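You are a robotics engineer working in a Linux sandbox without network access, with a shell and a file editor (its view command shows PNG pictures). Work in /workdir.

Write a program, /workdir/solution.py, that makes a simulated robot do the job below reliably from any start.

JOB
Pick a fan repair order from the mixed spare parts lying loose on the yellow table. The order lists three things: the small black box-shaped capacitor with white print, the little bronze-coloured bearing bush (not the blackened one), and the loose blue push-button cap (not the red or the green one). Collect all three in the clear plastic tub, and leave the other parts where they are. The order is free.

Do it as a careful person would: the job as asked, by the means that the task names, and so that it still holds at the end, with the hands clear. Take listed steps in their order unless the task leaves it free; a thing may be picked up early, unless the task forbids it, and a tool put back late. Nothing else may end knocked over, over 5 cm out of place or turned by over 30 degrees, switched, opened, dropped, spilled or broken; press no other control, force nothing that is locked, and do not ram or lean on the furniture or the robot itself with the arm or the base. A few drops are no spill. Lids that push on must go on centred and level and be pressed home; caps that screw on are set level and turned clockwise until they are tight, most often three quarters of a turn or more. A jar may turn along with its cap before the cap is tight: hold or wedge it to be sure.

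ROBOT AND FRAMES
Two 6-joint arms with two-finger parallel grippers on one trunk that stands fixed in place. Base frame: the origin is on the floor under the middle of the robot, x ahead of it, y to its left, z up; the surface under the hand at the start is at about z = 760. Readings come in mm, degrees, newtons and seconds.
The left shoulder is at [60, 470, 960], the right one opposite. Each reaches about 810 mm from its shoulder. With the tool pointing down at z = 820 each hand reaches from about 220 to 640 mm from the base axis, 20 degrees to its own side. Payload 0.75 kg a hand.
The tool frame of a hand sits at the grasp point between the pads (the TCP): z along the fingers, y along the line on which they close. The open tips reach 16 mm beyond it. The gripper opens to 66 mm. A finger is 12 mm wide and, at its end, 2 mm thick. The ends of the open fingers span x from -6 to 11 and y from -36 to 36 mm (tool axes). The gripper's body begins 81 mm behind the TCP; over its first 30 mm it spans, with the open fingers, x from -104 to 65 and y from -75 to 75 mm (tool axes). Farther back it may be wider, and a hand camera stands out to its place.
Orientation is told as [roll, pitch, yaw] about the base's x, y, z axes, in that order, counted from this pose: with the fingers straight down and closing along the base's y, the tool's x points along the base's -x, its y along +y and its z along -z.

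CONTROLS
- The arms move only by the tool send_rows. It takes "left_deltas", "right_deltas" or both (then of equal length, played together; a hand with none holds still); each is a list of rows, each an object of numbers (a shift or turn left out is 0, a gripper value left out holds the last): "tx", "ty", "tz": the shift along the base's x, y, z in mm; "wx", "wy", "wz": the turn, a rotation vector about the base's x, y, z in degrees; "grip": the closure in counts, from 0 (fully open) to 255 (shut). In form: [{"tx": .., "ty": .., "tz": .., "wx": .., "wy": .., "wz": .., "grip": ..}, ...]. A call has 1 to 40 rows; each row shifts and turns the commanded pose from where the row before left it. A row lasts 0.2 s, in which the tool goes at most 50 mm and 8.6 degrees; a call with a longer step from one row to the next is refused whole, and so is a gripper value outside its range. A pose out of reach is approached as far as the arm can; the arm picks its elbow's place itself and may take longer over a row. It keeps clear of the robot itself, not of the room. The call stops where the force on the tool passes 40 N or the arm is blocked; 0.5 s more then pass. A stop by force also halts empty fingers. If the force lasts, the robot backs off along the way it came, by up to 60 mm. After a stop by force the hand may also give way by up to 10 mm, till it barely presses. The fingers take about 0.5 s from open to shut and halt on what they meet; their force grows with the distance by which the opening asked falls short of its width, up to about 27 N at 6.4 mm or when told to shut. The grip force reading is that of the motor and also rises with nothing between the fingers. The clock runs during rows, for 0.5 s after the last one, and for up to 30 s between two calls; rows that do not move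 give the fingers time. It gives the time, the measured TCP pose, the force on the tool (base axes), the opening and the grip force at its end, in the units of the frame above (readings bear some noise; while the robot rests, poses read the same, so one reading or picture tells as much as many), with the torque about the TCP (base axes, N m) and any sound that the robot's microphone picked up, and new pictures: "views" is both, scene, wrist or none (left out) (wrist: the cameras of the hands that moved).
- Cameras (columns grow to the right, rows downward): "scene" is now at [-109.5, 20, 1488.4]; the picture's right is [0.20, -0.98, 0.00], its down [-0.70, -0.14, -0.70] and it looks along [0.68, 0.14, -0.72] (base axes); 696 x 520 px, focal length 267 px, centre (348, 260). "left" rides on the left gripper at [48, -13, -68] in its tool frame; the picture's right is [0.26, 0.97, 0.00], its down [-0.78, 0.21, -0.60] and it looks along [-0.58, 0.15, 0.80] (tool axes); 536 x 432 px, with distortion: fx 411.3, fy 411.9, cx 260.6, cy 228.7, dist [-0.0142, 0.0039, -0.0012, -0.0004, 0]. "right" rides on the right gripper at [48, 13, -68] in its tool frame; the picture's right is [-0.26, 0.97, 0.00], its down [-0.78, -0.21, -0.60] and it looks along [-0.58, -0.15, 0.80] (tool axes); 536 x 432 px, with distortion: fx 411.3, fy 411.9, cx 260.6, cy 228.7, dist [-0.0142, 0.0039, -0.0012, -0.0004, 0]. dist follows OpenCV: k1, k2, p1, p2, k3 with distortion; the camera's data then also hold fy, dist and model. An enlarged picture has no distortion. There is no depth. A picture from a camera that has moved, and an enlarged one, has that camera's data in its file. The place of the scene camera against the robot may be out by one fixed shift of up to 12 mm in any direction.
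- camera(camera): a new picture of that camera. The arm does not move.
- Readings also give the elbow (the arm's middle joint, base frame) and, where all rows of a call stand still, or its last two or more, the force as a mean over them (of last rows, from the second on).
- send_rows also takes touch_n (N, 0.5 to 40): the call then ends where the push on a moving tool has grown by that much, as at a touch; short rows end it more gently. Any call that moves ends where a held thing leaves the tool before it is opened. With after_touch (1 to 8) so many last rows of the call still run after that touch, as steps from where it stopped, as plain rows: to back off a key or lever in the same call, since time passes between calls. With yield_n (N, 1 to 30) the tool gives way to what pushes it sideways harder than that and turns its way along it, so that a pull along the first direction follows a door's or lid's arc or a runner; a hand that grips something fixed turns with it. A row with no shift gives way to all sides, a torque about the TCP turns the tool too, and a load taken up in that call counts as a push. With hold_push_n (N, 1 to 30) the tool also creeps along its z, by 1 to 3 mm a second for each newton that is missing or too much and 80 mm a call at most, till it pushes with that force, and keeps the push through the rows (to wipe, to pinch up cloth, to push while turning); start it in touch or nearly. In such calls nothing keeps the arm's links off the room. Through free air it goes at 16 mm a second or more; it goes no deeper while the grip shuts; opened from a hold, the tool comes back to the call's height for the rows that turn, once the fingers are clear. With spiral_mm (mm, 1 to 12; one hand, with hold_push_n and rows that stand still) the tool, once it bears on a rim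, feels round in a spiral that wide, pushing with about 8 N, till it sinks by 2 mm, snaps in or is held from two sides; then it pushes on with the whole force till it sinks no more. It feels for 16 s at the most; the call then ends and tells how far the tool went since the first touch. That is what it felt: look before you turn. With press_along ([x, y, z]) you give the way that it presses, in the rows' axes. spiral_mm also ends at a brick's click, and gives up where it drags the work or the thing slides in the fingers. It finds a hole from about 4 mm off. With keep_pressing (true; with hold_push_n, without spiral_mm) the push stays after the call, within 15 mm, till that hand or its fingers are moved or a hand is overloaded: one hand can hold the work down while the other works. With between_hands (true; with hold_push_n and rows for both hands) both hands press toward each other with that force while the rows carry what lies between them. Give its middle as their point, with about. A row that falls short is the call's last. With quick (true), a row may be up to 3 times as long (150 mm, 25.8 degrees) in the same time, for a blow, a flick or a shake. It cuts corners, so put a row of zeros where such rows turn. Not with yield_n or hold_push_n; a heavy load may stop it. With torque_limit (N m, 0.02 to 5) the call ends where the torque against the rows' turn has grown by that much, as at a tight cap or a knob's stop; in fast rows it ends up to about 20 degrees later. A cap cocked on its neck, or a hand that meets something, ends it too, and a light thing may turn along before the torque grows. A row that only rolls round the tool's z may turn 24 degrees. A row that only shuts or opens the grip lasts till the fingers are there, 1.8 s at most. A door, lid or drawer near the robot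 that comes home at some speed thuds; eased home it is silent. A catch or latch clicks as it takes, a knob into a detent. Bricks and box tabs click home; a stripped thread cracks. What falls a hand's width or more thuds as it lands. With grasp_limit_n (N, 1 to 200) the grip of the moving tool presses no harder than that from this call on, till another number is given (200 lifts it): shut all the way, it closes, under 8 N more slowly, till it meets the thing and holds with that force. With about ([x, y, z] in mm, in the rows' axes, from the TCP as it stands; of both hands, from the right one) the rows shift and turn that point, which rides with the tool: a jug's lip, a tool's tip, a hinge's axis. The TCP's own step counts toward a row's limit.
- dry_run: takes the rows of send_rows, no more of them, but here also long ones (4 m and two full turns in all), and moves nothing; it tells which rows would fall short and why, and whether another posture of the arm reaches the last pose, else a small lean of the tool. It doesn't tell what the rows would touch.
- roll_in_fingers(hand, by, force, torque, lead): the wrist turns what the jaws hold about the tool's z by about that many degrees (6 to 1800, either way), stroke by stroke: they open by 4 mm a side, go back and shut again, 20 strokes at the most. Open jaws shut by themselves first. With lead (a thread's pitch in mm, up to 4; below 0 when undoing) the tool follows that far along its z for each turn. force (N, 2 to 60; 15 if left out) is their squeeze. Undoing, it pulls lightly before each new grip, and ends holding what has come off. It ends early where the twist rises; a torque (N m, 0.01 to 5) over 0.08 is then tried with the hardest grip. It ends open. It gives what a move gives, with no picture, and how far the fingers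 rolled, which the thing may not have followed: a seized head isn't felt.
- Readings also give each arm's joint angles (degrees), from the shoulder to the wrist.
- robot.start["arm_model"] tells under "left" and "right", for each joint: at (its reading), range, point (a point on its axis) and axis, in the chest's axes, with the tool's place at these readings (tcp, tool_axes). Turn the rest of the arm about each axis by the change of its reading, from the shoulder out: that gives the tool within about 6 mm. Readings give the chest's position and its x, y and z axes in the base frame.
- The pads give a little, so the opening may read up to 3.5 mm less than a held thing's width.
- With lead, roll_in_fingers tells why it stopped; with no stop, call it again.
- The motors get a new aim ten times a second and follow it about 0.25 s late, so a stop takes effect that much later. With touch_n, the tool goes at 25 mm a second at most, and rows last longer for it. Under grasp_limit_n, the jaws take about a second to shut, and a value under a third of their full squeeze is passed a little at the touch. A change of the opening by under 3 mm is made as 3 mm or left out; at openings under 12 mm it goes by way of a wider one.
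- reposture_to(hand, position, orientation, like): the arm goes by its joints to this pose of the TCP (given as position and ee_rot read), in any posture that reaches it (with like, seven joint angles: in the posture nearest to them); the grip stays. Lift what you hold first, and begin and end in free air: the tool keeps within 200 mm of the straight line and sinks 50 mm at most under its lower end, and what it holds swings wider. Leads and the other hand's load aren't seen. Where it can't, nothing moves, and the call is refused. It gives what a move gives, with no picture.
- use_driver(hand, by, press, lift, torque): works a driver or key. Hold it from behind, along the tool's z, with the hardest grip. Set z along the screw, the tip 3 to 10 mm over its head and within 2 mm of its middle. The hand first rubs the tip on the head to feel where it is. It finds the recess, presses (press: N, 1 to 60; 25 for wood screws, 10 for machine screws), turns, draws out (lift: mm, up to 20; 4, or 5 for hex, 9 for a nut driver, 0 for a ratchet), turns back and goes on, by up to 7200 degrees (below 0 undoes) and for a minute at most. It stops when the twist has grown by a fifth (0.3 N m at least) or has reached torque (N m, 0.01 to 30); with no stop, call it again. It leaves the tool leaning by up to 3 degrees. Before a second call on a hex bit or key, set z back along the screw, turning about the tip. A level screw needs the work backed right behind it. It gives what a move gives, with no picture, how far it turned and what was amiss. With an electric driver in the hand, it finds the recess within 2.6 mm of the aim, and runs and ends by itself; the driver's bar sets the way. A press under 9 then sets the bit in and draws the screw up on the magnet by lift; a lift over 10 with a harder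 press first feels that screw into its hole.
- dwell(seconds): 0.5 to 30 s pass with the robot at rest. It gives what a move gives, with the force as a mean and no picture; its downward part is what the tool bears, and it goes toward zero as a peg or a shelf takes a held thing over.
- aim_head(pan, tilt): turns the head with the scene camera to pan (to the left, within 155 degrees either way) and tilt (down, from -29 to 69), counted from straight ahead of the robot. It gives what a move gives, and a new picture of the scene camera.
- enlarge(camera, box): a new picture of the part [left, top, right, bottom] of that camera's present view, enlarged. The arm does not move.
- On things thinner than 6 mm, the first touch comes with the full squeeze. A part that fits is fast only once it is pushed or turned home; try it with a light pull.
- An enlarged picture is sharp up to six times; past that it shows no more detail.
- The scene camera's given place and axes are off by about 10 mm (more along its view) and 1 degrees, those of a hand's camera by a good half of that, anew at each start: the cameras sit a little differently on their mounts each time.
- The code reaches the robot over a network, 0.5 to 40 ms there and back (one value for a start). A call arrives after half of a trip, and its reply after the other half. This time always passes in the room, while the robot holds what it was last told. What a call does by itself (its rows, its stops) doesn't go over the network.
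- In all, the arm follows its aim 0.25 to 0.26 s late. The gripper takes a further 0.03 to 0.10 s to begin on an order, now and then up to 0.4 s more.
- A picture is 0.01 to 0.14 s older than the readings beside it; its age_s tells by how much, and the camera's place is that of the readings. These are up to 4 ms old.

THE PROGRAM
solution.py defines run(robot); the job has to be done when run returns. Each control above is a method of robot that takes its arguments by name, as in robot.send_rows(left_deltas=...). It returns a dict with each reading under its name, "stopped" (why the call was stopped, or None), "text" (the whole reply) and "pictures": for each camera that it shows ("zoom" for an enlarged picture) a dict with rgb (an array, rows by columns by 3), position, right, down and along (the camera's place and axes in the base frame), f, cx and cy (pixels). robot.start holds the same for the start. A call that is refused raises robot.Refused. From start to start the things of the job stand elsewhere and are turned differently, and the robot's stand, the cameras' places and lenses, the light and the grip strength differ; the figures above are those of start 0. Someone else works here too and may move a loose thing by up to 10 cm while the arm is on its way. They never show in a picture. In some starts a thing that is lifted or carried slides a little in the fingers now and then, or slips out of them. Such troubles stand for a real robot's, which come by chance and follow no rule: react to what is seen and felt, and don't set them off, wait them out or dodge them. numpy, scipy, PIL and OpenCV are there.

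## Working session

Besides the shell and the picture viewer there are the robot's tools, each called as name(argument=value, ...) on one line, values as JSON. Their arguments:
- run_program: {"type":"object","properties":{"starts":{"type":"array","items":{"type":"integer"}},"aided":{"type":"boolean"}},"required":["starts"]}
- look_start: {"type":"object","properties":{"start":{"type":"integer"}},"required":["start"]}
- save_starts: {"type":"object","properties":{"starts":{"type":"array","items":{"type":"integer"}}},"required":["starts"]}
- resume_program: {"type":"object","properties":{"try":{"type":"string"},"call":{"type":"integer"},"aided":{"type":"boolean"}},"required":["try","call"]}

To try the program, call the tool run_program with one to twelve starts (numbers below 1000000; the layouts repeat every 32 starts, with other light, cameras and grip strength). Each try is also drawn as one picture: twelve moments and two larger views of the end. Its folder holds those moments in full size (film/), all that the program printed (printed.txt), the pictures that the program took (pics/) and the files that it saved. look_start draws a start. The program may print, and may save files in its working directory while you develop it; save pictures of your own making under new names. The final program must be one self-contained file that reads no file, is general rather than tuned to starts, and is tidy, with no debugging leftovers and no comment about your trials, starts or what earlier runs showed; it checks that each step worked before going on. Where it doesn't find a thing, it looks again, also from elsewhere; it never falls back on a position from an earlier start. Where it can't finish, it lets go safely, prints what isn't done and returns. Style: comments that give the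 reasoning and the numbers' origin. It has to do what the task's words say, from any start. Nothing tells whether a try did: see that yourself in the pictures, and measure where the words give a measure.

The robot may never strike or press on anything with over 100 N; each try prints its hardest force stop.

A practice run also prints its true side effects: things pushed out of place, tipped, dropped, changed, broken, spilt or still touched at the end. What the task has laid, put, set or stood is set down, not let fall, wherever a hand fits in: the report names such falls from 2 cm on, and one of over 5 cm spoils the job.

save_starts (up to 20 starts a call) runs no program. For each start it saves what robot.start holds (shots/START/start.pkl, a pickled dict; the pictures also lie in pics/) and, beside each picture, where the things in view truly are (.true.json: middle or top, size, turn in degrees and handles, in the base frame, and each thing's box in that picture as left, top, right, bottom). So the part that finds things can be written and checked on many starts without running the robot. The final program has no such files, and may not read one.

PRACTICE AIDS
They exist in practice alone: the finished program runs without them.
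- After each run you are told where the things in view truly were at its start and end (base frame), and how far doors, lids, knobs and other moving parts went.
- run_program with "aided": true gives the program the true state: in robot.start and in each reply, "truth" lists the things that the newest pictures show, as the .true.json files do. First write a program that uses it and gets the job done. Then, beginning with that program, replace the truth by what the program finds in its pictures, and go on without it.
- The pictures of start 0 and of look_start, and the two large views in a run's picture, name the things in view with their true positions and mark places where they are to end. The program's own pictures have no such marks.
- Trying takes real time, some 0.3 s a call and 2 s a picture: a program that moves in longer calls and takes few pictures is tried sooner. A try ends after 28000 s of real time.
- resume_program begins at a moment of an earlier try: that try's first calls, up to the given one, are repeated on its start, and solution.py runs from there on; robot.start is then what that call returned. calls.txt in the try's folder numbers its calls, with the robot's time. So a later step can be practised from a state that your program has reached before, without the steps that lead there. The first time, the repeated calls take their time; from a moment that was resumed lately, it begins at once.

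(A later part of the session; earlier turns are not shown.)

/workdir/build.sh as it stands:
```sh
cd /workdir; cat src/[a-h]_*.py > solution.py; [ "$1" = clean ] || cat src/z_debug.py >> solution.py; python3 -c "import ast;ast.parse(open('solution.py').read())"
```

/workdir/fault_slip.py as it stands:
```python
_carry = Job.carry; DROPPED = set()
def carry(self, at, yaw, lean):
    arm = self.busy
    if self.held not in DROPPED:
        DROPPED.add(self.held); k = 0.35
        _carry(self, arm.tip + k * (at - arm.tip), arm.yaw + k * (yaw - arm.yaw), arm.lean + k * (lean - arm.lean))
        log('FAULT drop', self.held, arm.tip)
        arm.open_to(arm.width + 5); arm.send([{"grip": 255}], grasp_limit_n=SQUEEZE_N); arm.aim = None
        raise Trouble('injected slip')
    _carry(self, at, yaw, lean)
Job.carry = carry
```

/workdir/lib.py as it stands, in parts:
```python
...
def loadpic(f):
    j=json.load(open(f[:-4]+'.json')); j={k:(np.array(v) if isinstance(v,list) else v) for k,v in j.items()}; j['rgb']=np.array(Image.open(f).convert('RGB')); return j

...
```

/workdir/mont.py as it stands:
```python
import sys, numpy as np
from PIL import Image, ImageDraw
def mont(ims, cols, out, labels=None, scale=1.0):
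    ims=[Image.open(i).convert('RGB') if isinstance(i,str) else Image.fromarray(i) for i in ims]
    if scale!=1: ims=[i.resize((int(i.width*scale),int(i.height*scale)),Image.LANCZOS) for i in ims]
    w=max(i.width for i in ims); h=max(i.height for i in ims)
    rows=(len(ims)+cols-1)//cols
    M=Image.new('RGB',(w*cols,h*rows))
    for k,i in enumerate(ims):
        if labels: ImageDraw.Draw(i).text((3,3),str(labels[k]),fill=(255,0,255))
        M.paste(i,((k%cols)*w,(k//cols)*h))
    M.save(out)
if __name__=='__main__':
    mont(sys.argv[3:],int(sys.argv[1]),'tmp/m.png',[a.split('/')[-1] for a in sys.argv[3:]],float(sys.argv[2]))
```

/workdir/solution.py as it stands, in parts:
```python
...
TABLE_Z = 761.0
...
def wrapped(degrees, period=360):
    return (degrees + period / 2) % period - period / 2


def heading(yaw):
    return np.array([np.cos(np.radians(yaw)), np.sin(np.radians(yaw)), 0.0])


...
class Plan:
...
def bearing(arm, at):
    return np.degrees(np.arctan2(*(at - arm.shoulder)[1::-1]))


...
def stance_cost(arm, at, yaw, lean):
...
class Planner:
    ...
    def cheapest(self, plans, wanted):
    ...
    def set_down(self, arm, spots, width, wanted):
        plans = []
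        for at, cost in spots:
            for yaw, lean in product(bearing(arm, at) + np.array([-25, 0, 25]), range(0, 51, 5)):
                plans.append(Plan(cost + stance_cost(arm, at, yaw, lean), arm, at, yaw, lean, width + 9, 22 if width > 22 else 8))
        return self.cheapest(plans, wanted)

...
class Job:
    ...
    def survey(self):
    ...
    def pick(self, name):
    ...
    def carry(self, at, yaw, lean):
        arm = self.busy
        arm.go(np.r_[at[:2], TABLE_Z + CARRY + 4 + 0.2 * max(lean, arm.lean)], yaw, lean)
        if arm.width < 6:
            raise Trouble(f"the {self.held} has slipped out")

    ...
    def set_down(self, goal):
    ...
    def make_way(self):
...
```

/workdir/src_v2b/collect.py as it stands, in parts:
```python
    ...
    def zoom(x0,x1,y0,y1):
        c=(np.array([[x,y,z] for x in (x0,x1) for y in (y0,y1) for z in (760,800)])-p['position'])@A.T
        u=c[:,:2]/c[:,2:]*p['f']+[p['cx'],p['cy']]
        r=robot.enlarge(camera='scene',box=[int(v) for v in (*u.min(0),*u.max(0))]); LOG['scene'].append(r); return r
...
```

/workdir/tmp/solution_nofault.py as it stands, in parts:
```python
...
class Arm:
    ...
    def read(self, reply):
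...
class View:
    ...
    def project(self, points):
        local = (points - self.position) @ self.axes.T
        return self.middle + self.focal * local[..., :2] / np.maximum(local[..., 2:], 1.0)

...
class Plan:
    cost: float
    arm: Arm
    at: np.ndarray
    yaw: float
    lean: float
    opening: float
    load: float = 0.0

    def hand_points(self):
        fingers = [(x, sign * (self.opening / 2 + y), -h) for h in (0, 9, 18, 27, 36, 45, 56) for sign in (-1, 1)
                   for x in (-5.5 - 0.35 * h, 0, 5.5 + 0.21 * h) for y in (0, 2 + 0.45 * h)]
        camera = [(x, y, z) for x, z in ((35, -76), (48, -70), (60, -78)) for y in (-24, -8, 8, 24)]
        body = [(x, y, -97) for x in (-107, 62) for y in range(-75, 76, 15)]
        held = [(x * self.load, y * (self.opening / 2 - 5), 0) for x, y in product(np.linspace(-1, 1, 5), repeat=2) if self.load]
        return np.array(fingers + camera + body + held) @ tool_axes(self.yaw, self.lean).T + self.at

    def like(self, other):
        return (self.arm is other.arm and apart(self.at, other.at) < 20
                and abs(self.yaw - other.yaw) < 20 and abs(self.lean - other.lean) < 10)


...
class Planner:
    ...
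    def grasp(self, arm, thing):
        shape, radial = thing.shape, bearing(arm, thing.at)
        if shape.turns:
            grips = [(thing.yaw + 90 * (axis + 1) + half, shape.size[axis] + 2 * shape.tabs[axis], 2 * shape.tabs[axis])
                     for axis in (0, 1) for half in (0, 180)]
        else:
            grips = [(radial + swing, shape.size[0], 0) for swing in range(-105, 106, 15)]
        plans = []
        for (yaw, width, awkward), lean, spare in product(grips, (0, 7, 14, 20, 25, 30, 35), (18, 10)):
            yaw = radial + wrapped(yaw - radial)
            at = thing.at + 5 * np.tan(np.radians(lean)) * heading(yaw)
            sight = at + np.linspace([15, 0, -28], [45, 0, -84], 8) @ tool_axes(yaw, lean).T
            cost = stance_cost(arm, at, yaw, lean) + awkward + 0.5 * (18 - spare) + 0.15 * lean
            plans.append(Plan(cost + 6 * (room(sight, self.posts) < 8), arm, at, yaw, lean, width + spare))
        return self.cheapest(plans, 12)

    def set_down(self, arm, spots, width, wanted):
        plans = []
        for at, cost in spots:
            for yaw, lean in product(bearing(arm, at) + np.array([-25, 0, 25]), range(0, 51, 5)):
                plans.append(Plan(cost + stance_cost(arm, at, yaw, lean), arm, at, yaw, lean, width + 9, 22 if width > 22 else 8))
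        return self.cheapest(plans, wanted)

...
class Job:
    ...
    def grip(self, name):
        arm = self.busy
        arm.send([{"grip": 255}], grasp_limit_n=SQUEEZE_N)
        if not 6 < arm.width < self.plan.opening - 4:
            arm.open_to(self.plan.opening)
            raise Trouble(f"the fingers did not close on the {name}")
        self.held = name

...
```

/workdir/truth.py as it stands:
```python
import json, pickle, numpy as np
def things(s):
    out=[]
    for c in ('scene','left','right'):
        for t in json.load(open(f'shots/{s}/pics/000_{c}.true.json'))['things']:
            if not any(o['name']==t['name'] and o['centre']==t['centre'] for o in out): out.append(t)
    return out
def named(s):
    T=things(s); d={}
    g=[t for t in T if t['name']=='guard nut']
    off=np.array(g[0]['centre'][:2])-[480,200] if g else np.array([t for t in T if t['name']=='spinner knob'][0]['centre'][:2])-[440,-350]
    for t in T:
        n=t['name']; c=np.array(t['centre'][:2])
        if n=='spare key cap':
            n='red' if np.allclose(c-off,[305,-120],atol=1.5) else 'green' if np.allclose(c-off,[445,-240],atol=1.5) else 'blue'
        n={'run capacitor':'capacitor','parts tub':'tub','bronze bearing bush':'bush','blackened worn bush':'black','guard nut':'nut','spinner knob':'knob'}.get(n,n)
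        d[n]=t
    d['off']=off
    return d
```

```bash
cd /workdir && cat > ed.py <<'EOF'
def sub(p,a,b):
    p='/workdir/src/'+p; s=open(p).read(); assert s.count(a)==1,(p,a,s.count(a)); open(p,'w').write(s.replace(a,b))
EOF
python3 - <<'EOF'
from ed import sub
sub('e_plan.py','''    opening: float
    load: float = 0.0
''','''    width: float
    opening: float
    load: float = 0.0
''')
sub('e_plan.py','''            grips = [(thing.yaw + 90 * (axis + 1) + half, shape.size[axis] + 2 * shape.tabs[axis], 2 * shape.tabs[axis])''',
'''            grips = [(thing.yaw + 90 * (axis + 1) + half, shape.size[axis], 2 * shape.tabs[axis])''')
sub('e_plan.py','for (yaw, width, awkward), lean','for (yaw, width, tabs), lean')
sub('e_plan.py','+ awkward +','+ tabs +')
sub('e_plan.py','arm, at, yaw, lean, width + spare))','arm, at, yaw, lean, width, width + tabs + spare))')
sub('e_plan.py','arm, at, yaw, lean, width + 9, 22','arm, at, yaw, lean, width, width + 9, 22')
sub('e_plan.py','y * (self.opening / 2 - 5), 0)','y * self.width / 2, 0)')
sub('f_job.py','''        if not 6 < arm.width < self.plan.opening - 4:''','''        if not 6 < arm.width < self.plan.width + 2:''')
EOF
sh build.sh && cp solution.py tmp/solution_nofault.py && cat fault_slip.py >> solution.py && python3 -m py_compile solution.py && python3 t5.py | head -3
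```

```text
 0 d=608 | r l 0 r45 > l15 r10 s50 z 0 c14 | l l 0 r30 > l30 r10 s10 z 0 c13 | r l 0 r50 > l30 r11 s 5 z 0 c22 3.0
 1 d=669 | r l 0 r27 > l35 r 8 s50 z13 c58 | l l 0 r18 > l20 r 6 s22 z 0 c40 2.8
 2 d=684 | r l 0 r50 > l45 r 9 s50 z 0 c24 | l l 0 r36 > l40 r 7 s 7 z 0 c30 | l l 0 r34 > l25 r 7 s12 z13 c51 2.8
```

run_program(starts=[0,3,5,7], aided=true)

```text
start 0: the program ran to its end; ended at 238 s after 256 calls; force stops 0; side effects: none; picture: runs/013_start0/film.png
truly, at the start (base frame, mm): run capacitor middle [439.0, -142.0, 767.0], turned 152.0 degrees; parts tub middle [460.0, 12.0, 780.0], turned 90.0 degrees; bronze bearing bush middle [341.0, 104.0, 765.0], turned -48.0 degrees; spare key cap middle [276.0, -24.0, 769.0], turned -92.0 degrees; spare key cap middle [305.0, -120.0, 769.0], turned -90.0 degrees; blackened worn bush middle [325.0, 180.0, 765.0], turned -90.0 degrees; spare key cap middle [445.0, -240.0, 769.0], turned -90.0 degrees; guard nut middle [480.0, 200.0, 766.0], turned -90.0 degrees; spinner knob middle [440.0, -350.0, 773.0], turned -90.0 degrees; left table drawer middle [440.0, 165.0, 658.0], slid to 0.0 (shut 0.0, open 340.0); socket switch middle [595.0, 372.0, 794.0], turned to -12.0 degrees (shut -12.0, open 12.0); right table drawer middle [440.0, -380.0, 658.0], slid to 0.0 (shut 0.0, open 340.0)
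truly, at the end (base frame, mm): run capacitor middle [448.0, 12.0, 771.0], turned 141.0 degrees; parts tub middle [464.0, 12.0, 780.0], turned 90.0 degrees; bronze bearing bush middle [413.0, 21.0, 769.0], turned -169.0 degrees; spare key cap middle [500.0, 21.0, 771.0], turned 20.0 degrees; spinner knob middle [440.0, -350.0, 773.0], turned -90.0 degrees; spare key cap middle [445.0, -240.0, 769.0], turned -90.0 degrees; blackened worn bush middle [325.0, 180.0, 765.0], turned -90.0 degrees; socket switch middle [595.0, 372.0, 794.0], turned to -12.0 degrees (shut -12.0, open 12.0); guard nut middle [480.0, 200.0, 766.0], turned -90.0 degrees; right table drawer middle [440.0, -380.0, 658.0], slid to 0.0 (shut 0.0, open 340.0); spare key cap middle [305.0, -120.0, 769.0], turned -90.0 degrees; ring clasp middle [635.0, -555.0, 764.0], turned to 50.0 degrees (shut 0.0, open 70.0); left table drawer middle [440.0, 165.0, 658.0], slid to 0.0 (shut 0.0, open 340.0)
truly, parts that move: left table drawer slides from 0 (shut) to 340 (open) mm: 0 at the start, 0 to 0 on the way, 0 at the end; socket switch turns from -12 (shut) to 12 (open) degrees: -12 at the start, -12 to -12 on the way, -12 at the end; right table drawer slides from 0 (shut) to 340 (open) mm: 0 at the start, 0 to 0 on the way, 0 at the end; ring clasp turns from 0 (shut) to 70 (open) degrees: 50 at the start, 50 to 50 on the way, 50 at the end; tilt knob turns from -180 (shut) to 90 (open) degrees: -0 at the start, -0 to -0 on the way, -0 at the end; high speed button slides from 0 (shut) to 7 (open) mm: -0 at the start, -0 to -0 on the way, -0 at the end; medium speed button slides from 0 (shut) to 7 (open) mm: -0 at the start, -0 to -0 on the way, -0 at the end; low speed button slides from 0 (shut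) to 7 (open) mm: -0 at the start, -0 to -0 on the way, -0 at the end
Looking again: injected slip
Looking again: injected slip
Looking again: injected slip
All three parts are in the tub.

start 3: the program ran to its end; ended at 346 s after 309 calls; force stops 0; side effects: none; picture: runs/013_start3/film.png
truly, at the start (base frame, mm): run capacitor middle [305.0, -164.0, 767.0], turned 156.0 degrees; parts tub middle [416.0, -161.0, 780.0], turned 177.0 degrees; bronze bearing bush middle [354.0, 175.0, 765.0], turned -167.0 degrees; spare key cap middle [312.0, -21.0, 769.0], turned -157.0 degrees; blackened worn bush middle [275.0, 130.0, 765.0], turned -90.0 degrees; guard nut middle [430.0, 150.0, 766.0], turned -90.0 degrees; spare key cap middle [255.0, -170.0, 769.0], turned -90.0 degrees; spare key cap middle [395.0, -290.0, 769.0], turned -90.0 degrees; spinner knob middle [390.0, -400.0, 773.0], turned -90.0 degrees
truly, at the end (base frame, mm): run capacitor middle [339.0, -141.0, 778.0], turned 42.0 degrees; parts tub middle [417.0, -161.0, 780.0], turned 177.0 degrees; bronze bearing bush middle [413.0, -131.0, 769.0], turned -151.0 degrees; spare key cap middle [345.0, -82.0, 769.0], turned -153.0 degrees; spinner knob middle [390.0, -400.0, 773.0], turned -90.0 degrees; spare key cap middle [395.0, -290.0, 769.0], turned -90.0 degrees; socket switch middle [544.0, 322.0, 794.0], turned to -12.0 degrees (shut -12.0, open 12.0); spare key cap middle [255.0, -170.0, 769.0], turned -90.0 degrees; guard nut middle [430.0, 150.0, 766.0], turned -90.0 degrees; blackened worn bush middle [275.0, 130.0, 765.0], turned -90.0 degrees; ring clasp middle [585.0, -605.0, 764.0], turned to 50.0 degrees (shut 0.0, open 70.0)
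truly, parts that move: socket switch turns from -12 (shut) to 12 (open) degrees: -12 at the start, -12 to -12 on the way, -12 at the end; ring clasp turns from 0 (shut) to 70 (open) degrees: 50 at the start, 50 to 50 on the way, 50 at the end
Looking again: injected slip
Looking again: the capacitor is not where it was
Looking again: there is no room for the fingers round the capacitor
Looking again: there is no room for the fingers round the capacitor
Looking again: there is no room for the fingers round the capacitor
Looking again: there is no room for the fingers round the capacitor
Looking again: there is no room for the fingers round the capacitor
Looking again: there is no room for the fingers round the capacitor
Looking again: there is no room for the fingers round the capacitor
Looking again: there is no room for the fingers round the capacitor
Looking again: there is no room for the fingers round the capacitor
Looking again: there is no room for the fingers round the capacitor
Looking again: the capacitor is not where it was
Looking again: injected slip
Looking again: injected slip
Not done. Not seen in the tub: capacitor, blue cap

start 5: the program ran to its end; ended at 432 s after 398 calls; force stops 0; side effects: none; picture: runs/013_start5/film.png
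truly, at the start (base frame, mm): run capacitor middle [421.0, -247.0, 767.0], turned -80.0 degrees; parts tub middle [437.0, -82.0, 780.0], turned -169.0 degrees; bronze bearing bush middle [345.0, 95.0, 765.0], turned -80.0 degrees; spare key cap middle [341.0, 11.0, 769.0], turned 83.0 degrees; blackened worn bush middle [275.0, 130.0, 765.0], turned -90.0 degrees; spare key cap middle [395.0, -290.0, 769.0], turned -90.0 degrees; guard nut middle [430.0, 150.0, 766.0], turned -90.0 degrees; spare key cap middle [255.0, -170.0, 769.0], turned -90.0 degrees; spinner knob middle [390.0, -400.0, 773.0], turned -90.0 degrees; socket switch middle [545.0, 322.0, 794.0], turned to -12.0 degrees (shut -12.0, open 12.0)
truly, at the end (base frame, mm): run capacitor middle [358.0, -127.0, 771.0], turned -127.0 degrees; parts tub middle [349.0, -102.0, 780.0], turned -169.0 degrees; bronze bearing bush middle [331.0, -55.0, 771.0], turned -86.0 degrees; spare key cap middle [346.0, -20.0, 809.0], turned 86.0 degrees; spinner knob middle [390.0, -400.0, 773.0], turned -90.0 degrees; spare key cap middle [395.0, -290.0, 769.0], turned -90.0 degrees; socket switch middle [545.0, 322.0, 794.0], turned to -12.0 degrees (shut -12.0, open 12.0); spare key cap middle [255.0, -170.0, 769.0], turned -90.0 degrees; guard nut middle [430.0, 150.0, 766.0], turned -90.0 degrees; blackened worn bush middle [275.0, 130.0, 765.0], turned -90.0 degrees; ring clasp middle [585.0, -605.0, 764.0], turned to 50.0 degrees (shut 0.0, open 70.0)
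truly, parts that move: socket switch turns from -12 (shut) to 12 (open) degrees: -12 at the start, -12 to -12 on the way, -12 at the end; ring clasp turns from 0 (shut) to 70 (open) degrees: 50 at the start, 50 to 50 on the way, 50 at the end; motor shaft turns from 0 (shut) to 360 (open) degrees: 0 at the start, 0 to 0 on the way, 0 at the end; tilt knob turns from -180 (shut) to 90 (open) degrees: -0 at the start, -0 to -0 on the way, -0 at the end; fan motor turns from -15 (shut) to 23 (open) degrees: 20.2 at the start, 20.2 to 20.2 on the way, 20.2 at the end; high speed button slides from 0 (shut) to 7 (open) mm: -0 at the start, -0 to -0 on the way, -0 at the end
Looking again: injected slip
Looking again: injected slip
Looking again: injected slip
Looking again: the blue cap is not where it was
Looking again: the blue cap is not where it was
Looking again: the blue cap is not where it was
Looking again: the blue cap is not where it was
Looking again: the blue cap is not where it was
Looking again: the blue cap is not where it was
Looking again: the blue cap is not where it was
Looking again: the blue cap is not where it was
Looking again: the blue cap is not where it was
Looking again: the blue cap is not where it was
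Looking again: the blue cap is not where it was
Not done. Not seen in the tub: blue cap

start 7: the program ran to its end; ended at 365 s after 394 calls; force stops 0; side effects: none; picture: runs/013_start7/film.png
truly, at the start (base frame, mm): run capacitor middle [380.0, -204.0, 767.0], turned 50.0 degrees; parts tub middle [486.0, -35.0, 780.0], turned 1.0 degrees; bronze bearing bush middle [400.0, 196.0, 765.0], turned 78.0 degrees; spare key cap middle [311.0, 35.0, 769.0], turned -129.0 degrees; spare key cap middle [445.0, -140.0, 769.0], turned -90.0 degrees; spare key cap middle [305.0, -20.0, 769.0], turned -90.0 degrees; spinner knob middle [440.0, -250.0, 773.0], turned -90.0 degrees; blackened worn bush middle [325.0, 280.0, 765.0], turned -90.0 degrees; guard nut middle [480.0, 300.0, 766.0], turned -90.0 degrees; right table drawer middle [440.0, -280.0, 658.0], slid to 0.0 (shut 0.0, open 340.0); left table drawer middle [440.0, 265.0, 658.0], slid to 0.0 (shut 0.0, open 340.0)
truly, at the end (base frame, mm): run capacitor middle [500.0, -26.0, 771.0], turned -134.0 degrees; parts tub middle [491.0, -27.0, 780.0], turned -2.0 degrees; bronze bearing bush middle [474.0, -2.0, 769.0], turned 102.0 degrees; spare key cap middle [488.0, -56.0, 773.0], turned -132.0 degrees; blackened worn bush middle [325.0, 280.0, 765.0], turned -90.0 degrees; spinner knob middle [440.0, -250.0, 773.0], turned -90.0 degrees; guard nut middle [480.0, 300.0, 766.0], turned -90.0 degrees; socket switch middle [595.0, 472.0, 794.0], turned to -12.0 degrees (shut -12.0, open 12.0); right table drawer middle [440.0, -280.0, 658.0], slid to 0.0 (shut 0.0, open 340.0); spare key cap middle [479.0, -130.0, 769.0], turned -93.0 degrees; left table drawer middle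 [440.0, 265.0, 658.0], slid to 0.0 (shut 0.0, open 340.0); ring clasp middle [635.0, -455.0, 764.0], turned to 50.0 degrees (shut 0.0, open 70.0); spare key cap middle [305.0, -20.0, 769.0], turned -90.0 degrees
truly, parts that move: right table drawer slides from 0 (shut) to 340 (open) mm: 0 at the start, 0 to 0 on the way, 0 at the end; left table drawer slides from 0 (shut) to 340 (open) mm: 0 at the start, 0 to 0 on the way, 0 at the end; socket switch turns from -12 (shut) to 12 (open) degrees: -12 at the start, -12 to -12 on the way, -12 at the end; ring clasp turns from 0 (shut) to 70 (open) degrees: 50 at the start, 50 to 50 on the way, 50 at the end; motor shaft turns from 0 (shut) to 360 (open) degrees: 0 at the start, 0 to 0 on the way, 0 at the end; tilt knob turns from -180 (shut) to 90 (open) degrees: -0 at the start, -0 to -0 on the way, -0 at the end
Looking again: injected slip
Looking again: the fingers did not close on the capacitor
Looking again: the fingers did not close on the capacitor
Looking again: injected slip
Looking again: injected slip
Looking again: the fingers did not close on the capacitor
All three parts are in the tub.
```

```bash
cd /workdir && cp tmp/solution_nofault.py solution.py; grep -E '^(==|!!|FAULT|  plan|   rec|  STAT|   #)' runs/013_start7/log.txt | grep -v -E "== (make_way|survey)" | sed -E "s/'(red|green|knob|guard|blacken)[^']*',? ?//g" | cut -c1-200 | head -90
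```

```text
   rec #3 ['capacit [ 392.3 -202.8] y51 m1.05', 'bronze  [405.2 197.7] y0 m0.95', 'blue ca [318.2  38.2] y0 m0.94', 'tub [494. -29.] y1 m0.53']
== pick capacitor
  plan left c45 at [509.9 -20.7 774. ] yaw -47 lean 30 open 44 room 9.6 loose 50.0
  plan right c12 at [502.3 -44.9 761. ] yaw 44 lean 15 open 44 room 9.6 loose 50.0
  plan None
  plan right c2 at [ 392.3 -202.8  761. ] yaw -39 lean 0 open 55 room 34.5 loose 50.0
   #4 ['capacit [ 380.3 -207.8] y48 m1.00', ]
  plan right c2 at [ 392.3 -202.8  761. ] yaw -42 lean 0 open 55 room 32.7 loose 50.0
   #5 ['capacit [ 381.3 -208.2] y48 m0.99', 'capacit [ 427.7 -245.1] y26 m0.77 ODD', 'capacit [ 436.4 -253.6] y150 m0.76']
   rec #6 ['capacit [ 392.4 -202.9] y51 m1.05', 'blue ca [318.3  37.6] y0 m0.92', 'tub [495. -33.] y1 m0.47']
   #7 ['capacit [ 382.5 -208. ] y48 m0.96', 'capacit [ 428.4 -243.9] y64 m0.78 ODD', 'capacit [ 437.5 -252.7] y154 m0.74']
   #8 ['capacit [ 382.5 -207.2] y49 m0.94', 'capacit [ 437.4 -251.3] y150 m0.77']
  STAT touch capacitor z 760.8 lean 0 off [-0.2 -0.1] m0.94
  STAT width capacitor 36.4
== deliver
  plan left c45 at [509.9 -20.7 774. ] yaw -47 lean 30 open 45 room 9.6 loose 50.0
  plan right c13 at [502.3 -44.9 761. ] yaw 44 lean 15 open 45 room 9.5 loose 50.0
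FAULT drop capacitor [ 421.6 -152.8  823.1]
  STAT release capacitor z 823.1 lean 5 plan z 761 
!! TROUBLE deliver injected slip
   rec #11 ['bronze  [405.2 197.7] y0 m0.95', 'blue ca [318.2  38.2] y0 m0.94', 'capacit [ 423.2 -123.5] y56 m0.89', 'tub [496. -24.] y-1 m0.53']
== pick capacitor
  plan left c43 at [504.3  -8.1 761. ] yaw -47 lean 20 open 44 room 6.7 loose 50.0
  plan right c16 at [503.9 -32.1 761. ] yaw 20 lean 20 open 44 room 9.4 loose 50.0
  plan None
  plan right c16 at [ 423.2 -123.5  761. ] yaw 56 lean 0 open 61 room 15.5 loose 50.0
   #12 ['capacit [ 412.2 -129.6] y54 m0.88']
  plan right c16 at [ 423.2 -123.5  761. ] yaw 54 lean 0 open 61 room 16.0 loose 50.0
   #13 ['capacit [ 413.1 -129.3] y54 m0.85']
   rec #14 ['blue ca [318.4  38.1] y0 m0.93', 'tub [496. -23.] y-1 m0.54']
   #15 ['capacit [ 413.5 -129.3] y54 m0.85']
   #16 ['capacit [ 413.9 -129.2] y54 m0.83']
  STAT touch capacitor z 761.0 lean -0 off [-2.2 -0.3] m0.83
!! TROUBLE pick the fingers did not close on the capacitor
   rec #19 ['bronze  [405.2 197.7] y0 m0.95', 'blue ca [318.2  38.2] y0 m0.94', 'capacit [ 425.4 -125.5] y54 m0.85', 'tub [496. -24.] y-1 m0.53']
== pick capacitor
  plan left c43 at [504.3  -8.1 761. ] yaw -47 lean 20 open 44 room 6.7 loose 50.0
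  plan right c16 at [503.9 -32.1 761. ] yaw 20 lean 20 open 44 room 9.4 loose 50.0
  plan None
  plan right c21 at [ 426.1 -124.4  761. ] yaw 54 lean 14 open 61 room 20.7 loose 50.0
   #20 ['capacit [ 414.9 -131.6] y52 m0.90', 'capacit [497.9 277.4] y155 m0.62']
  plan right c21 at [ 426.2 -124.5  761. ] yaw 52 lean 14 open 61 room 21.3 loose 50.0
   #21 ['capacit [ 415.5 -131.1] y51 m0.88']
   rec #22 ['blue ca [318.4  38.1] y0 m0.93', 'tub [496. -26.] y-1 m0.50']
   #23 ['capacit [ 413.8 -134.3] y54 m0.77']
   #24 ['capacit [ 416.9 -130.7] y53 m0.87', 'capacit [ 400.3 -144.8] y56 m0.66 ODD']
  STAT touch capacitor z 761.8 lean 13 off [2.4 0.5] m0.87
!! TROUBLE pick the fingers did not close on the capacitor
   rec #27 ['blue ca [318.2  38.2] y0 m0.94', 'bronze  [405.2 197.7] y0 m0.94', 'capacit [ 428.9 -126.6] y58 m0.78', 'tub [496. -24.] y-1 m0.53']
== pick bronze bush
  plan left c29 at [496.4  -0.  761. ] yaw -47 lean 20 open 22 room 6.7 loose 50.0
  plan right c10 at [487.6 -47.9 761. ] yaw 20 lean 15 open 22 room 9.6 loose 50.0
  plan left c0 at [405.2 197.7 761. ] yaw -38 lean 0 open 33 room 50.0 loose 50.0
  plan None
   #28 ['bronze  [396.6 196.6] y0 m0.97', ]
  plan left c0 at [405.2 197.7 761. ] yaw -38 lean 0 open 33 room 50.0 loose 50.0
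   #29 ['bronze  [398.1 196.8] y0 m0.97']
   rec #30 ['bronze  [405.3 197.7] y0 m0.96', 'blue ca [318.4  38.2] y0 m0.94', 'tub [496. -23.] y-1 m0.59']
   #31 ['bronze  [399.1 197.2] y0 m0.97']
   #32 ['bronze  [399.8 197.2] y0 m0.97']
  STAT touch bronze bush z 761.3 lean -0 off [-1.2  0.1] m0.97
  STAT width bronze bush 13.7
== deliver
  plan left c29 at [496.4  -0.  761. ] yaw -47 lean 20 open 23 room 6.7 loose 50.0
  plan right c10 at [487.6 -47.9 761. ] yaw 20 lean 15 open 23 room 9.6 loose 50.0
FAULT drop bronze bush [435.2 128.1 823.7]
  STAT release bronze bush z 823.7 lean 7 plan z 761 
!! TROUBLE deliver injected slip
   rec #35 ['blue ca [318.2  38.2] y0 m0.94', 'bronze  [486.8 114.1] y0 m0.91', 'capacit [ 428.9 -126.6] y58 m0.78', 'tub [496. -24.] y-1 m0.53']
== pick bronze bush
  plan left c32 at [488.4   0.1 761. ] yaw -23 lean 20 open 22 room 6.7 loose 50.0
  plan right c10 at [487.6 -47.9 761. ] yaw 20 lean 15 open 22 room 9.6 loose 50.0
  plan left c2 at [487.3 113.8 761. ] yaw -40 lean 7 open 33 room 15.6 loose 50.0
  plan None
   #36 ['bronze  [477.9 112.2] y0 m0.95']
  plan left c2 at [487.3 113.8 761. ] yaw -40 lean 7 open 33 room 15.6 loose 50.0
   #37 ['bronze  [478.5 113.1] y0 m0.96']
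   rec #38 ['bronze  [487.2 114.2] y0 m0.95', 'blue ca [318.4  38.1] y0 m0.93', 'capacit [ 428.9 -126.6] y57 m0.78', 'tub [496. -26.] y-1 m0.50']
   #39 ['bronze  [479.6 113.2] y0 m0.97']
   #40 ['bronze  [480.5 113.6] y0 m0.97']
  STAT touch bronze bush z 762.4 lean 7 off [-2.3  0.3] m0.97
  STAT width bronze bush 13.7
== deliver
  plan left c32 at [488.4   0.1 761. ] yaw -23 lean 20 open 23 room 6.7 loose 50.0
  plan right c10 at [487.6 -47.9 761. ] yaw 20 lean 15 open 23 room 9.6 loose 50.0
  STAT tubshift [-6.  0.  0.]
  STAT release bronze bush z 766.9 lean 18 plan z 761 
   rec #44 ['blue ca [318.2  38.2] y0 m0.94', 'bronze  [482.6  -1.2] y0 m0.91', 'capacit [ 428.9 -126.5] y58 m0.78', 'tub [496. -24.] y-1 m0.53']
== pick blue cap
  plan left c42 at [512.3  -8.3 774. ] yaw -47 lean 30 open 21 room 9.6 loose 7.1
```

```bash
cd /workdir && grep -B3 "did not close" runs/013_start7/log.txt | grep '\. \[' | cut -c1-80; grep -n -B42 "did not close" runs/013_start7/log.txt | tail -43 | grep -E "rec|#|plan|STAT" | sed -E "s/'(red|green|knob|guard|blacken)[^']*',? ?//g" | cut -c1-200;  grep -E '^(!!|FAULT|  plan (right|None)|   rec|   #)' runs/013_start3/log.txt | sed -E "s/'(red|green|knob|guard|blacken|bronze|blue)[^']*',? ?//g" | cut -c1-170 | sed -n 9,34p
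```

```text
      . [ 415.4 -126.9  761.2] w33.3 F [-9.3 -8.5  1.4] lead [-0.  -0.8 -0.4 -0.
      . [ 415.5 -126.8  761.2] w61.3 F [-0.4 -0.8  0.7] lead [-0.  -0.9 -0.4 -0.
      . [ 417.  -131.9  761.9] w33.3 F [1.1 0.7 2.2] lead [ 0.1 -0.8 -0.3  0.2 -
      . [ 417.  -131.9  761.9] w61.3 F [1.2 0.7 1.2] lead [ 0.1 -0.8 -0.3  0.2 -
      . [ 422.8 -127.4  763.6] w33.9 F [ 4.8  5.1 -0.2] lead [-0.  -0.8 -0.5 -0.
      . [ 422.7 -127.2  763.6] w61.0 F [-0.1  0.1  1.2] lead [-0.  -0.8 -0.4 -1.
425-   rec #61 ['blue ca [498.4 -55.3] y0 m0.94', 'bronze  [483.6  -0.2] y0 m0.90', 'capacit [ 429.  -126.6] y58 m0.77', 'tub [497. -23.] y-1 m0.53']
427-  plan left c47 at [513.1 -15.3 774. ] yaw -47 lean 30 open 44 room 9.6 loose 4.9
428-  plan right c41 at [513.  -23.3 774. ] yaw 45 lean 25 open 44 room 10.3 loose 5.5
429-  plan None
430-  plan right c26 at [ 430.2 -124.6  761. ] yaw 58 lean 25 open 61 room 20.8 loose 50.0
433-   #62 ['blue ca [487.8 -59.5] y0 m0.95', 'bronze  [475.6  -4.7] y0 m0.91', 'capacit [ 418.4 -132.2] y54 m0.88', 'capacit [895.  487.7] y136 m0.77', 'capacit [495.6 285.6] y118 m0.75']
434-  plan right c26 at [ 430.4 -124.7  761. ] yaw 54 lean 25 open 61 room 23.7 loose 50.0
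438-   #63 ['capacit [ 418.8 -132.5] y54 m0.88', 'capacit [900.7 493. ] y123 m0.81', 'capacit [ 411.3 -143.6] y126 m0.70 ODD']
439-   rec #64 ['bronze  [483.8  -0.2] y0 m0.92', 'blue ca [498.7 -55.2] y0 m0.91', 'tub [497. -26.] y-1 m0.51']
441-   #65 ['capacit [ 419.5 -132.2] y54 m0.86', 'capacit [ 402.8 -148.7] y60 m0.66 ODD']
460-   #66 ['capacit [ 420.2 -132.6] y51 m0.86', 'capacit [ 407.6 -145. ] y67 m0.69 ODD']
461-  STAT touch capacitor z 762.8 lean 25 off [-4.2 -0.3] m0.86
   #7 ['capacit [ 305.1 -160.9] y155 m0.98']
   #8 ['capacit [ 306.4 -161.8] y155 m0.96']
  plan right c3 at [ 390.7 -184.   761. ] yaw 41 lean 0 open 35 room 12.3 loose 50.0
FAULT drop capacitor [ 343.8 -168.7  821.4]
!! TROUBLE deliver injected slip
   rec #11 ['capacit [ 322.1 -136. ] y-16 m0.91', 'tub [ 393. -160.] y177 m0.68']
  plan right c5 at [ 400.2 -176.4  761. ] yaw 16 lean 0 open 44 room 12.8 loose 50.0
  plan right c48 at [ 322.1 -136.   761. ] yaw 74 lean 0 open 55 room 1.3 loose 50.0
   #12 ['capacit [ 349.5 -125. ] y161 m0.64', 'capacit [ 335.5 -133.8] y71 m0.56 ODD']
!! TROUBLE pick the capacitor is not where it was
   rec #15 ['capacit [ 322.  -136.5] y162 m0.85', 'tub [ 393. -160.] y177 m0.68']
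  plan right c5 at [ 400.2 -176.4  761. ] yaw 16 lean 0 open 44 room 12.8 loose 50.0
  plan right c54 at [ 322.4 -135.3  761. ] yaw 72 lean 14 open 55 room 1.2 loose 50.0
   #16 ['capacit [ 340. -134.] y70 m0.85 ODD', ]
  plan None
!! TROUBLE pick there is no room for the fingers round the capacitor
   rec #19 ['capacit [ 322.1 -136. ] y-16 m0.85', 'tub [ 393. -160.] y177 m0.68']
  plan right c5 at [ 400.2 -176.4  761. ] yaw 16 lean 0 open 44 room 12.8 loose 50.0
  plan right c48 at [ 322.7 -133.8  761. ] yaw 74 lean 25 open 55 room 2.5 loose 50.0
   #20 ['capacit [ 344.6 -133.5] y70 m0.87 ODD', ]
  plan None
!! TROUBLE pick there is no room for the fingers round the capacitor
   rec #23 ['capacit [ 322.1 -136. ] y-16 m0.85', 'tub [ 393. -160.] y177 m0.68']
  plan right c5 at [ 400.2 -176.4  761. ] yaw 16 lean 0 open 44 room 12.8 loose 50.0
  plan right c48 at [ 322.7 -133.8  761. ] yaw 74 lean 25 open 55 room 2.6 loose 50.0
   #24 ['capacit [ 344.7 -133.5] y70 m0.87 ODD', 'capacit [958.3 462.6] y93 m0.74', 'capacit [429.  119.2] y-43 m0.58 ODD']
```

```bash
cd /workdir && grep -n -E "FAULT|TROUBLE" runs/013_start5/log.txt | head -8; grep -A22 "FAULT drop blue" runs/013_start5/log.txt | grep -E "rec|#|plan"| sed -E "s/'(red|green|knob|guard|blacken)[^']*',? ?//g" | cut -c1-200; python3 - <<'EOF'
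exec(open('lib.py').read())
def crop(run,at,k=-1):
    V=[View(loadpic(f)) for f in sorted(glob.glob(f'runs/{run}/pics/*zoom.png'))[-3:]]; c=np.array(at,float)
    v=min(V,key=lambda v:abs(v.project(c)[0]-v.rgb.shape[1]/2))
    return cv2.resize(cv2.getRectSubPix(np.uint8(v.rgb),(180,145),tuple(v.project(c).tolist())),(536,432),interpolation=cv2.INTER_CUBIC)
g=lambda r,n: glob.glob(f'runs/{r}/o{n:03d}_*.jpg')[0]
mont([g('013_start7',15),g('013_start7',16),g('013_start7',66),g('013_start3',12),g('013_start3',20),crop('013_start3',[340,-141,775]),crop('013_start5',[346,-40,790]),crop('013_start0',[460,12,780])],4,'tmp/m.png',['7','7','7','3','3','3 scene','5 scene','0 end'],.85)
EOF
```

```text
52:FAULT drop capacitor [ 424.4 -193.7  822.8]
57:!! TROUBLE deliver injected slip
188:FAULT drop bronze bush [347.4  43.1 822.3]
193:!! TROUBLE deliver injected slip
320:FAULT drop blue cap [347.3 -16.1 823. ]
325:!! TROUBLE deliver injected slip
343:!! TROUBLE pick the blue cap is not where it was
360:!! TROUBLE pick the blue cap is not where it was
  STAT release blue cap z 823.0 lean 14 plan z 761 
   rec #46 ['capacit [ 355.2 -107.9] y57 m1.05', 'bronze  [331.5 -38.2] y0 m0.95', 'blue ca [371.1  -3.2] y180 m0.87 ODD', 'tub [348. -88.] y11 m0.52']
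  plan left c8 at [335.6 -66.  761. ] yaw -88 lean 15 open 25 room 11.6 loose 9.1
  plan right c4 at [343.4 -64.4 761. ] yaw 80 lean 0 open 25 room 15.1 loose 7.0
  plan left c44 at [372.9  -3.2 761. ] yaw -0 lean 20 open 32 room 3.6 loose 14.5
  plan right c44 at [372.9  -3.2 761. ] yaw -0 lean 20 open 32 room 3.6 loose 14.5
   #47 ['bronze  [331.1 -52.6] y0 m0.91', 'capacit [ 348.7 -120.9] y49 m0.89', ]
```

View /workdir/tmp/m.png

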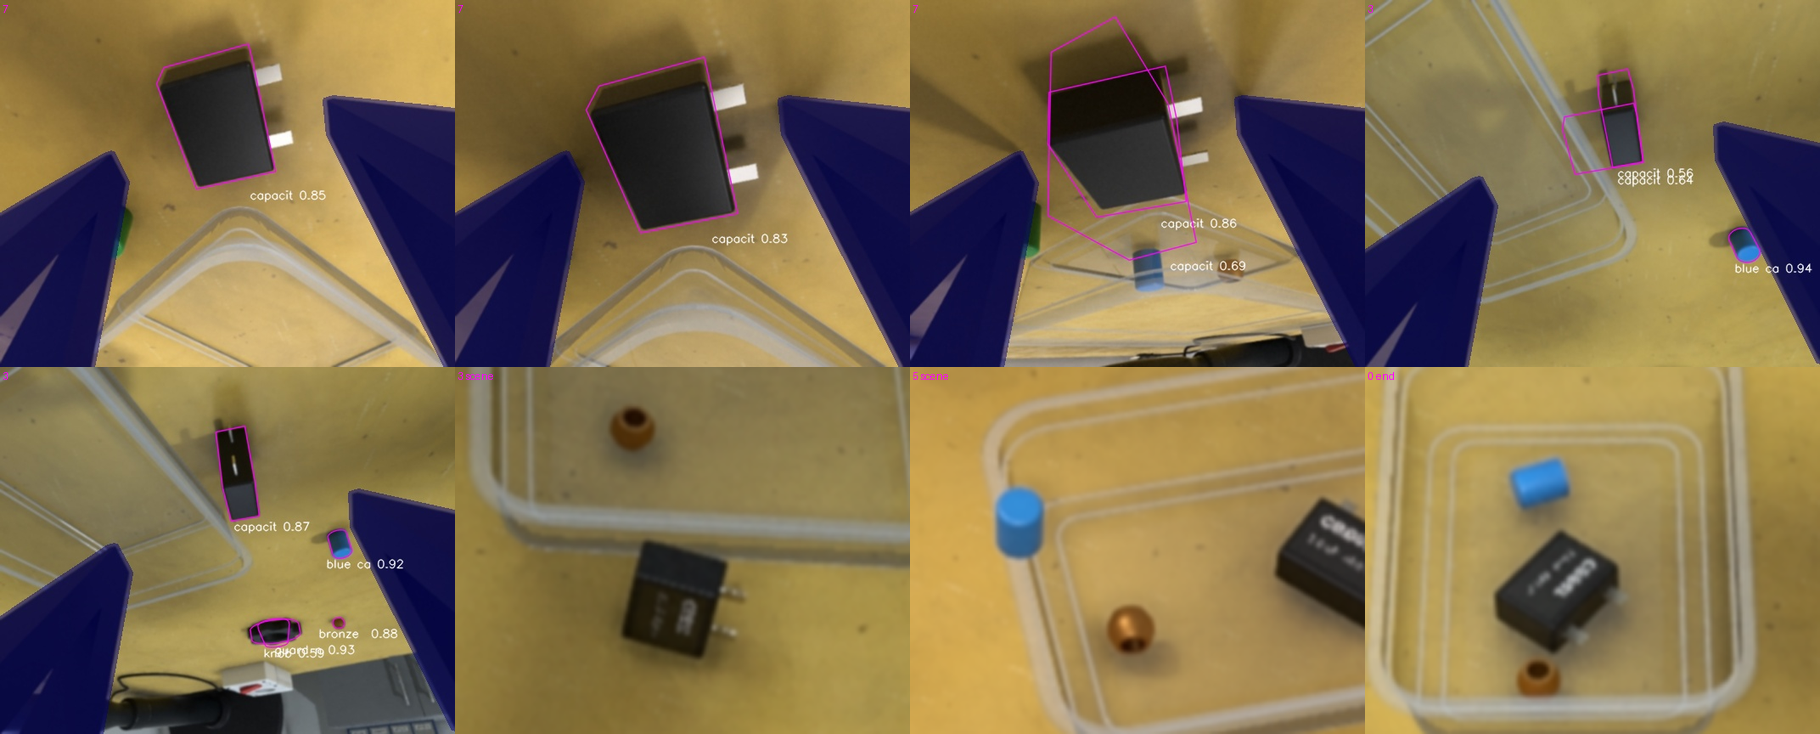

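```bash
cd /workdir && cat > fault_tab.py <<'EOF'
_grasp = Planner.grasp
def grasp(self, arm, thing):
    radial = bearing(arm, thing.at); yaw = radial + wrapped(thing.yaw - radial, 180)
    plans = [Plan(stance_cost(arm, thing.at, yaw, lean), arm, thing.at + STATE['off'] * heading(yaw), yaw, lean, 36, 61) for lean in (0, 7, 14, 20)]
    return self.cheapest(plans, 12)
Planner.grasp = grasp
def run(robot):
    job = Job(robot)
    for off in (4, -4, 7, -7):
        STATE['off'] = off
        try:
            job.make_way(); job.survey(); job.pick('capacitor'); arm = job.busy; w = arm.width; p, y, l = arm.tip.copy(), arm.yaw, arm.lean
            job.carry(p + [-40, 100 * arm.outward, 0], y - 30, 25); job.carry(p, y, l)
            print(off, 'width', w, arm.width); job.set_down(np.r_[p[:2], TABLE_Z])
        except Trouble as t: print(off, t)
    job.make_way()
EOF
sh build.sh; cat fault_tab.py >> solution.py
```

```text
(no output)
```

run_program(starts=[7,2,5], aided=true)

```text
start 7: the program ran to its end; ended at 245 s after 272 calls; force stops 0; side effects: none; picture: runs/014_start7/film.png
truly, at the start (base frame, mm): run capacitor middle [380.0, -204.0, 767.0], turned 50.0 degrees; parts tub middle [486.0, -35.0, 780.0], turned 1.0 degrees; bronze bearing bush middle [400.0, 196.0, 765.0], turned 78.0 degrees; spare key cap middle [311.0, 35.0, 769.0], turned -129.0 degrees; spare key cap middle [445.0, -140.0, 769.0], turned -90.0 degrees; spare key cap middle [305.0, -20.0, 769.0], turned -90.0 degrees; spinner knob middle [440.0, -250.0, 773.0], turned -90.0 degrees; blackened worn bush middle [325.0, 280.0, 765.0], turned -90.0 degrees; guard nut middle [480.0, 300.0, 766.0], turned -90.0 degrees; right table drawer middle [440.0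, -280.0, 658.0], slid to 0.0 (shut 0.0, open 340.0); left table drawer middle [440.0, 265.0, 658.0], slid to 0.0 (shut 0.0, open 340.0)
truly, at the end (base frame, mm): run capacitor middle [397.0, -199.0, 767.0], turned 51.0 degrees; parts tub middle [486.0, -35.0, 780.0], turned 1.0 degrees; bronze bearing bush middle [400.0, 196.0, 765.0], turned 78.0 degrees; spare key cap middle [311.0, 35.0, 769.0], turned -129.0 degrees; blackened worn bush middle [325.0, 280.0, 765.0], turned -90.0 degrees; guard nut middle [480.0, 300.0, 766.0], turned -90.0 degrees; spinner knob middle [440.0, -250.0, 773.0], turned -90.0 degrees; socket switch middle [595.0, 472.0, 794.0], turned to -12.0 degrees (shut -12.0, open 12.0); spare key cap middle [445.0, -140.0, 769.0], turned -90.0 degrees; right table drawer middle [440.0, -280.0, 658.0], slid to 0.0 (shut 0.0, open 340.0); left table drawer middle [440.0, 265.0, 658.0], slid to 0.0 (shut 0.0, open 340.0); ring clasp middle [635.0, -455.0, 764.0], turned to 50.0 degrees (shut 0.0, open 70.0); spare key cap middle [305.0, -20.0, 769.0], turned -90.0 degrees
truly, parts that move: right table drawer slides from 0 (shut) to 340 (open) mm: 0 at the start, 0 to 0 on the way, 0 at the end; left table drawer slides from 0 (shut) to 340 (open) mm: 0 at the start, 0 to 0 on the way, 0 at the end; socket switch turns from -12 (shut) to 12 (open) degrees: -12 at the start, -12 to -12 on the way, -12 at the end; ring clasp turns from 0 (shut) to 70 (open) degrees: 50 at the start, 50 to 50 on the way, 50 at the end
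4 width 33.9 33.9
-4 width 26.3 26.3
7 width 33.9 33.9
-7 width 33.9 33.9

start 2: the program ran to its end; ended at 256 s after 275 calls; force stops 0; side effects: none; picture: runs/014_start2/film.png
truly, at the start (base frame, mm): run capacitor middle [437.0, -218.0, 767.0], turned -99.0 degrees; parts tub middle [564.0, -8.0, 780.0], turned 40.0 degrees; bronze bearing bush middle [510.0, 146.0, 765.0], turned -72.0 degrees; spare key cap middle [388.0, 159.0, 769.0], turned 107.0 degrees; spare key cap middle [405.0, -70.0, 769.0], turned -90.0 degrees; blackened worn bush middle [425.0, 230.0, 765.0], turned -90.0 degrees; spare key cap middle [545.0, -190.0, 769.0], turned -90.0 degrees; guard nut middle [580.0, 250.0, 766.0], turned -90.0 degrees; spinner knob middle [540.0, -300.0, 773.0], turned -90.0 degrees; left table drawer middle [540.0, 215.0, 658.0], slid to 0.0 (shut 0.0, open 340.0); right table drawer middle [540.0, -330.0, 658.0], slid to 0.0 (shut 0.0, open 340.0)
truly, at the end (base frame, mm): run capacitor middle [435.0, -207.0, 767.0], turned -97.0 degrees; parts tub middle [564.0, -8.0, 780.0], turned 40.0 degrees; bronze bearing bush middle [510.0, 146.0, 765.0], turned -72.0 degrees; spare key cap middle [388.0, 159.0, 769.0], turned 107.0 degrees; blackened worn bush middle [425.0, 230.0, 765.0], turned -90.0 degrees; spinner knob middle [540.0, -300.0, 773.0], turned -90.0 degrees; guard nut middle [580.0, 250.0, 766.0], turned -90.0 degrees; spare key cap middle [545.0, -190.0, 769.0], turned -90.0 degrees; right table drawer middle [540.0, -330.0, 658.0], slid to 0.0 (shut 0.0, open 340.0); spare key cap middle [405.0, -70.0, 769.0], turned -90.0 degrees; socket switch middle [695.0, 422.0, 794.0], turned to -12.0 degrees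 (shut -12.0, open 12.0); left table drawer middle [540.0, 215.0, 658.0], slid to 0.0 (shut 0.0, open 340.0)
truly, parts that move: left table drawer slides from 0 (shut) to 340 (open) mm: 0 at the start, 0 to 0 on the way, 0 at the end; right table drawer slides from 0 (shut) to 340 (open) mm: 0 at the start, 0 to 0 on the way, 0 at the end; socket switch turns from -12 (shut) to 12 (open) degrees: -12 at the start, -12 to -12 on the way, -12 at the end
4 width 33.9 33.9
-4 width 33.9 33.9
7 width 34.2 34.2
-7 width 34.2 34.2

start 5: the program ran to its end; ended at 240 s after 258 calls; force stops 0; side effects: none; picture: runs/014_start5/film.png
truly, at the start (base frame, mm): run capacitor middle [421.0, -247.0, 767.0], turned -80.0 degrees; parts tub middle [437.0, -82.0, 780.0], turned -169.0 degrees; bronze bearing bush middle [345.0, 95.0, 765.0], turned -80.0 degrees; spare key cap middle [341.0, 11.0, 769.0], turned 83.0 degrees; blackened worn bush middle [275.0, 130.0, 765.0], turned -90.0 degrees; spare key cap middle [395.0, -290.0, 769.0], turned -90.0 degrees; guard nut middle [430.0, 150.0, 766.0], turned -90.0 degrees; spare key cap middle [255.0, -170.0, 769.0], turned -90.0 degrees; spinner knob middle [390.0, -400.0, 773.0], turned -90.0 degrees; socket switch middle [545.0, 322.0, 794.0], turned to -12.0 degrees (shut -12.0, open 12.0)
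truly, at the end (base frame, mm): run capacitor middle [424.0, -241.0, 767.0], turned -81.0 degrees; parts tub middle [437.0, -82.0, 780.0], turned -169.0 degrees; bronze bearing bush middle [345.0, 95.0, 765.0], turned -80.0 degrees; spare key cap middle [341.0, 11.0, 769.0], turned 83.0 degrees; spinner knob middle [390.0, -400.0, 773.0], turned -90.0 degrees; spare key cap middle [395.0, -290.0, 769.0], turned -90.0 degrees; socket switch middle [545.0, 322.0, 794.0], turned to -12.0 degrees (shut -12.0, open 12.0); spare key cap middle [255.0, -170.0, 769.0], turned -90.0 degrees; guard nut middle [430.0, 150.0, 766.0], turned -90.0 degrees; blackened worn bush middle [275.0, 130.0, 765.0], turned -90.0 degrees; ring clasp middle [585.0, -605.0, 764.0], turned to 50.0 degrees (shut 0.0, open 70.0)
truly, parts that move: socket switch turns from -12 (shut) to 12 (open) degrees: -12 at the start, -12 to -12 on the way, -12 at the end; ring clasp turns from 0 (shut) to 70 (open) degrees: 50 at the start, 50 to 50 on the way, 50 at the end; motor shaft turns from 0 (shut) to 360 (open) degrees: 0 at the start, 0 to 0 on the way, 0 at the end; tilt knob turns from -180 (shut) to 90 (open) degrees: -0 at the start, -0 to -0 on the way, -0 at the end
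4 width 33.8 33.8
-4 width 33.8 33.8
7 width 34.0 34.0
-7 width 34.0 34.0
```

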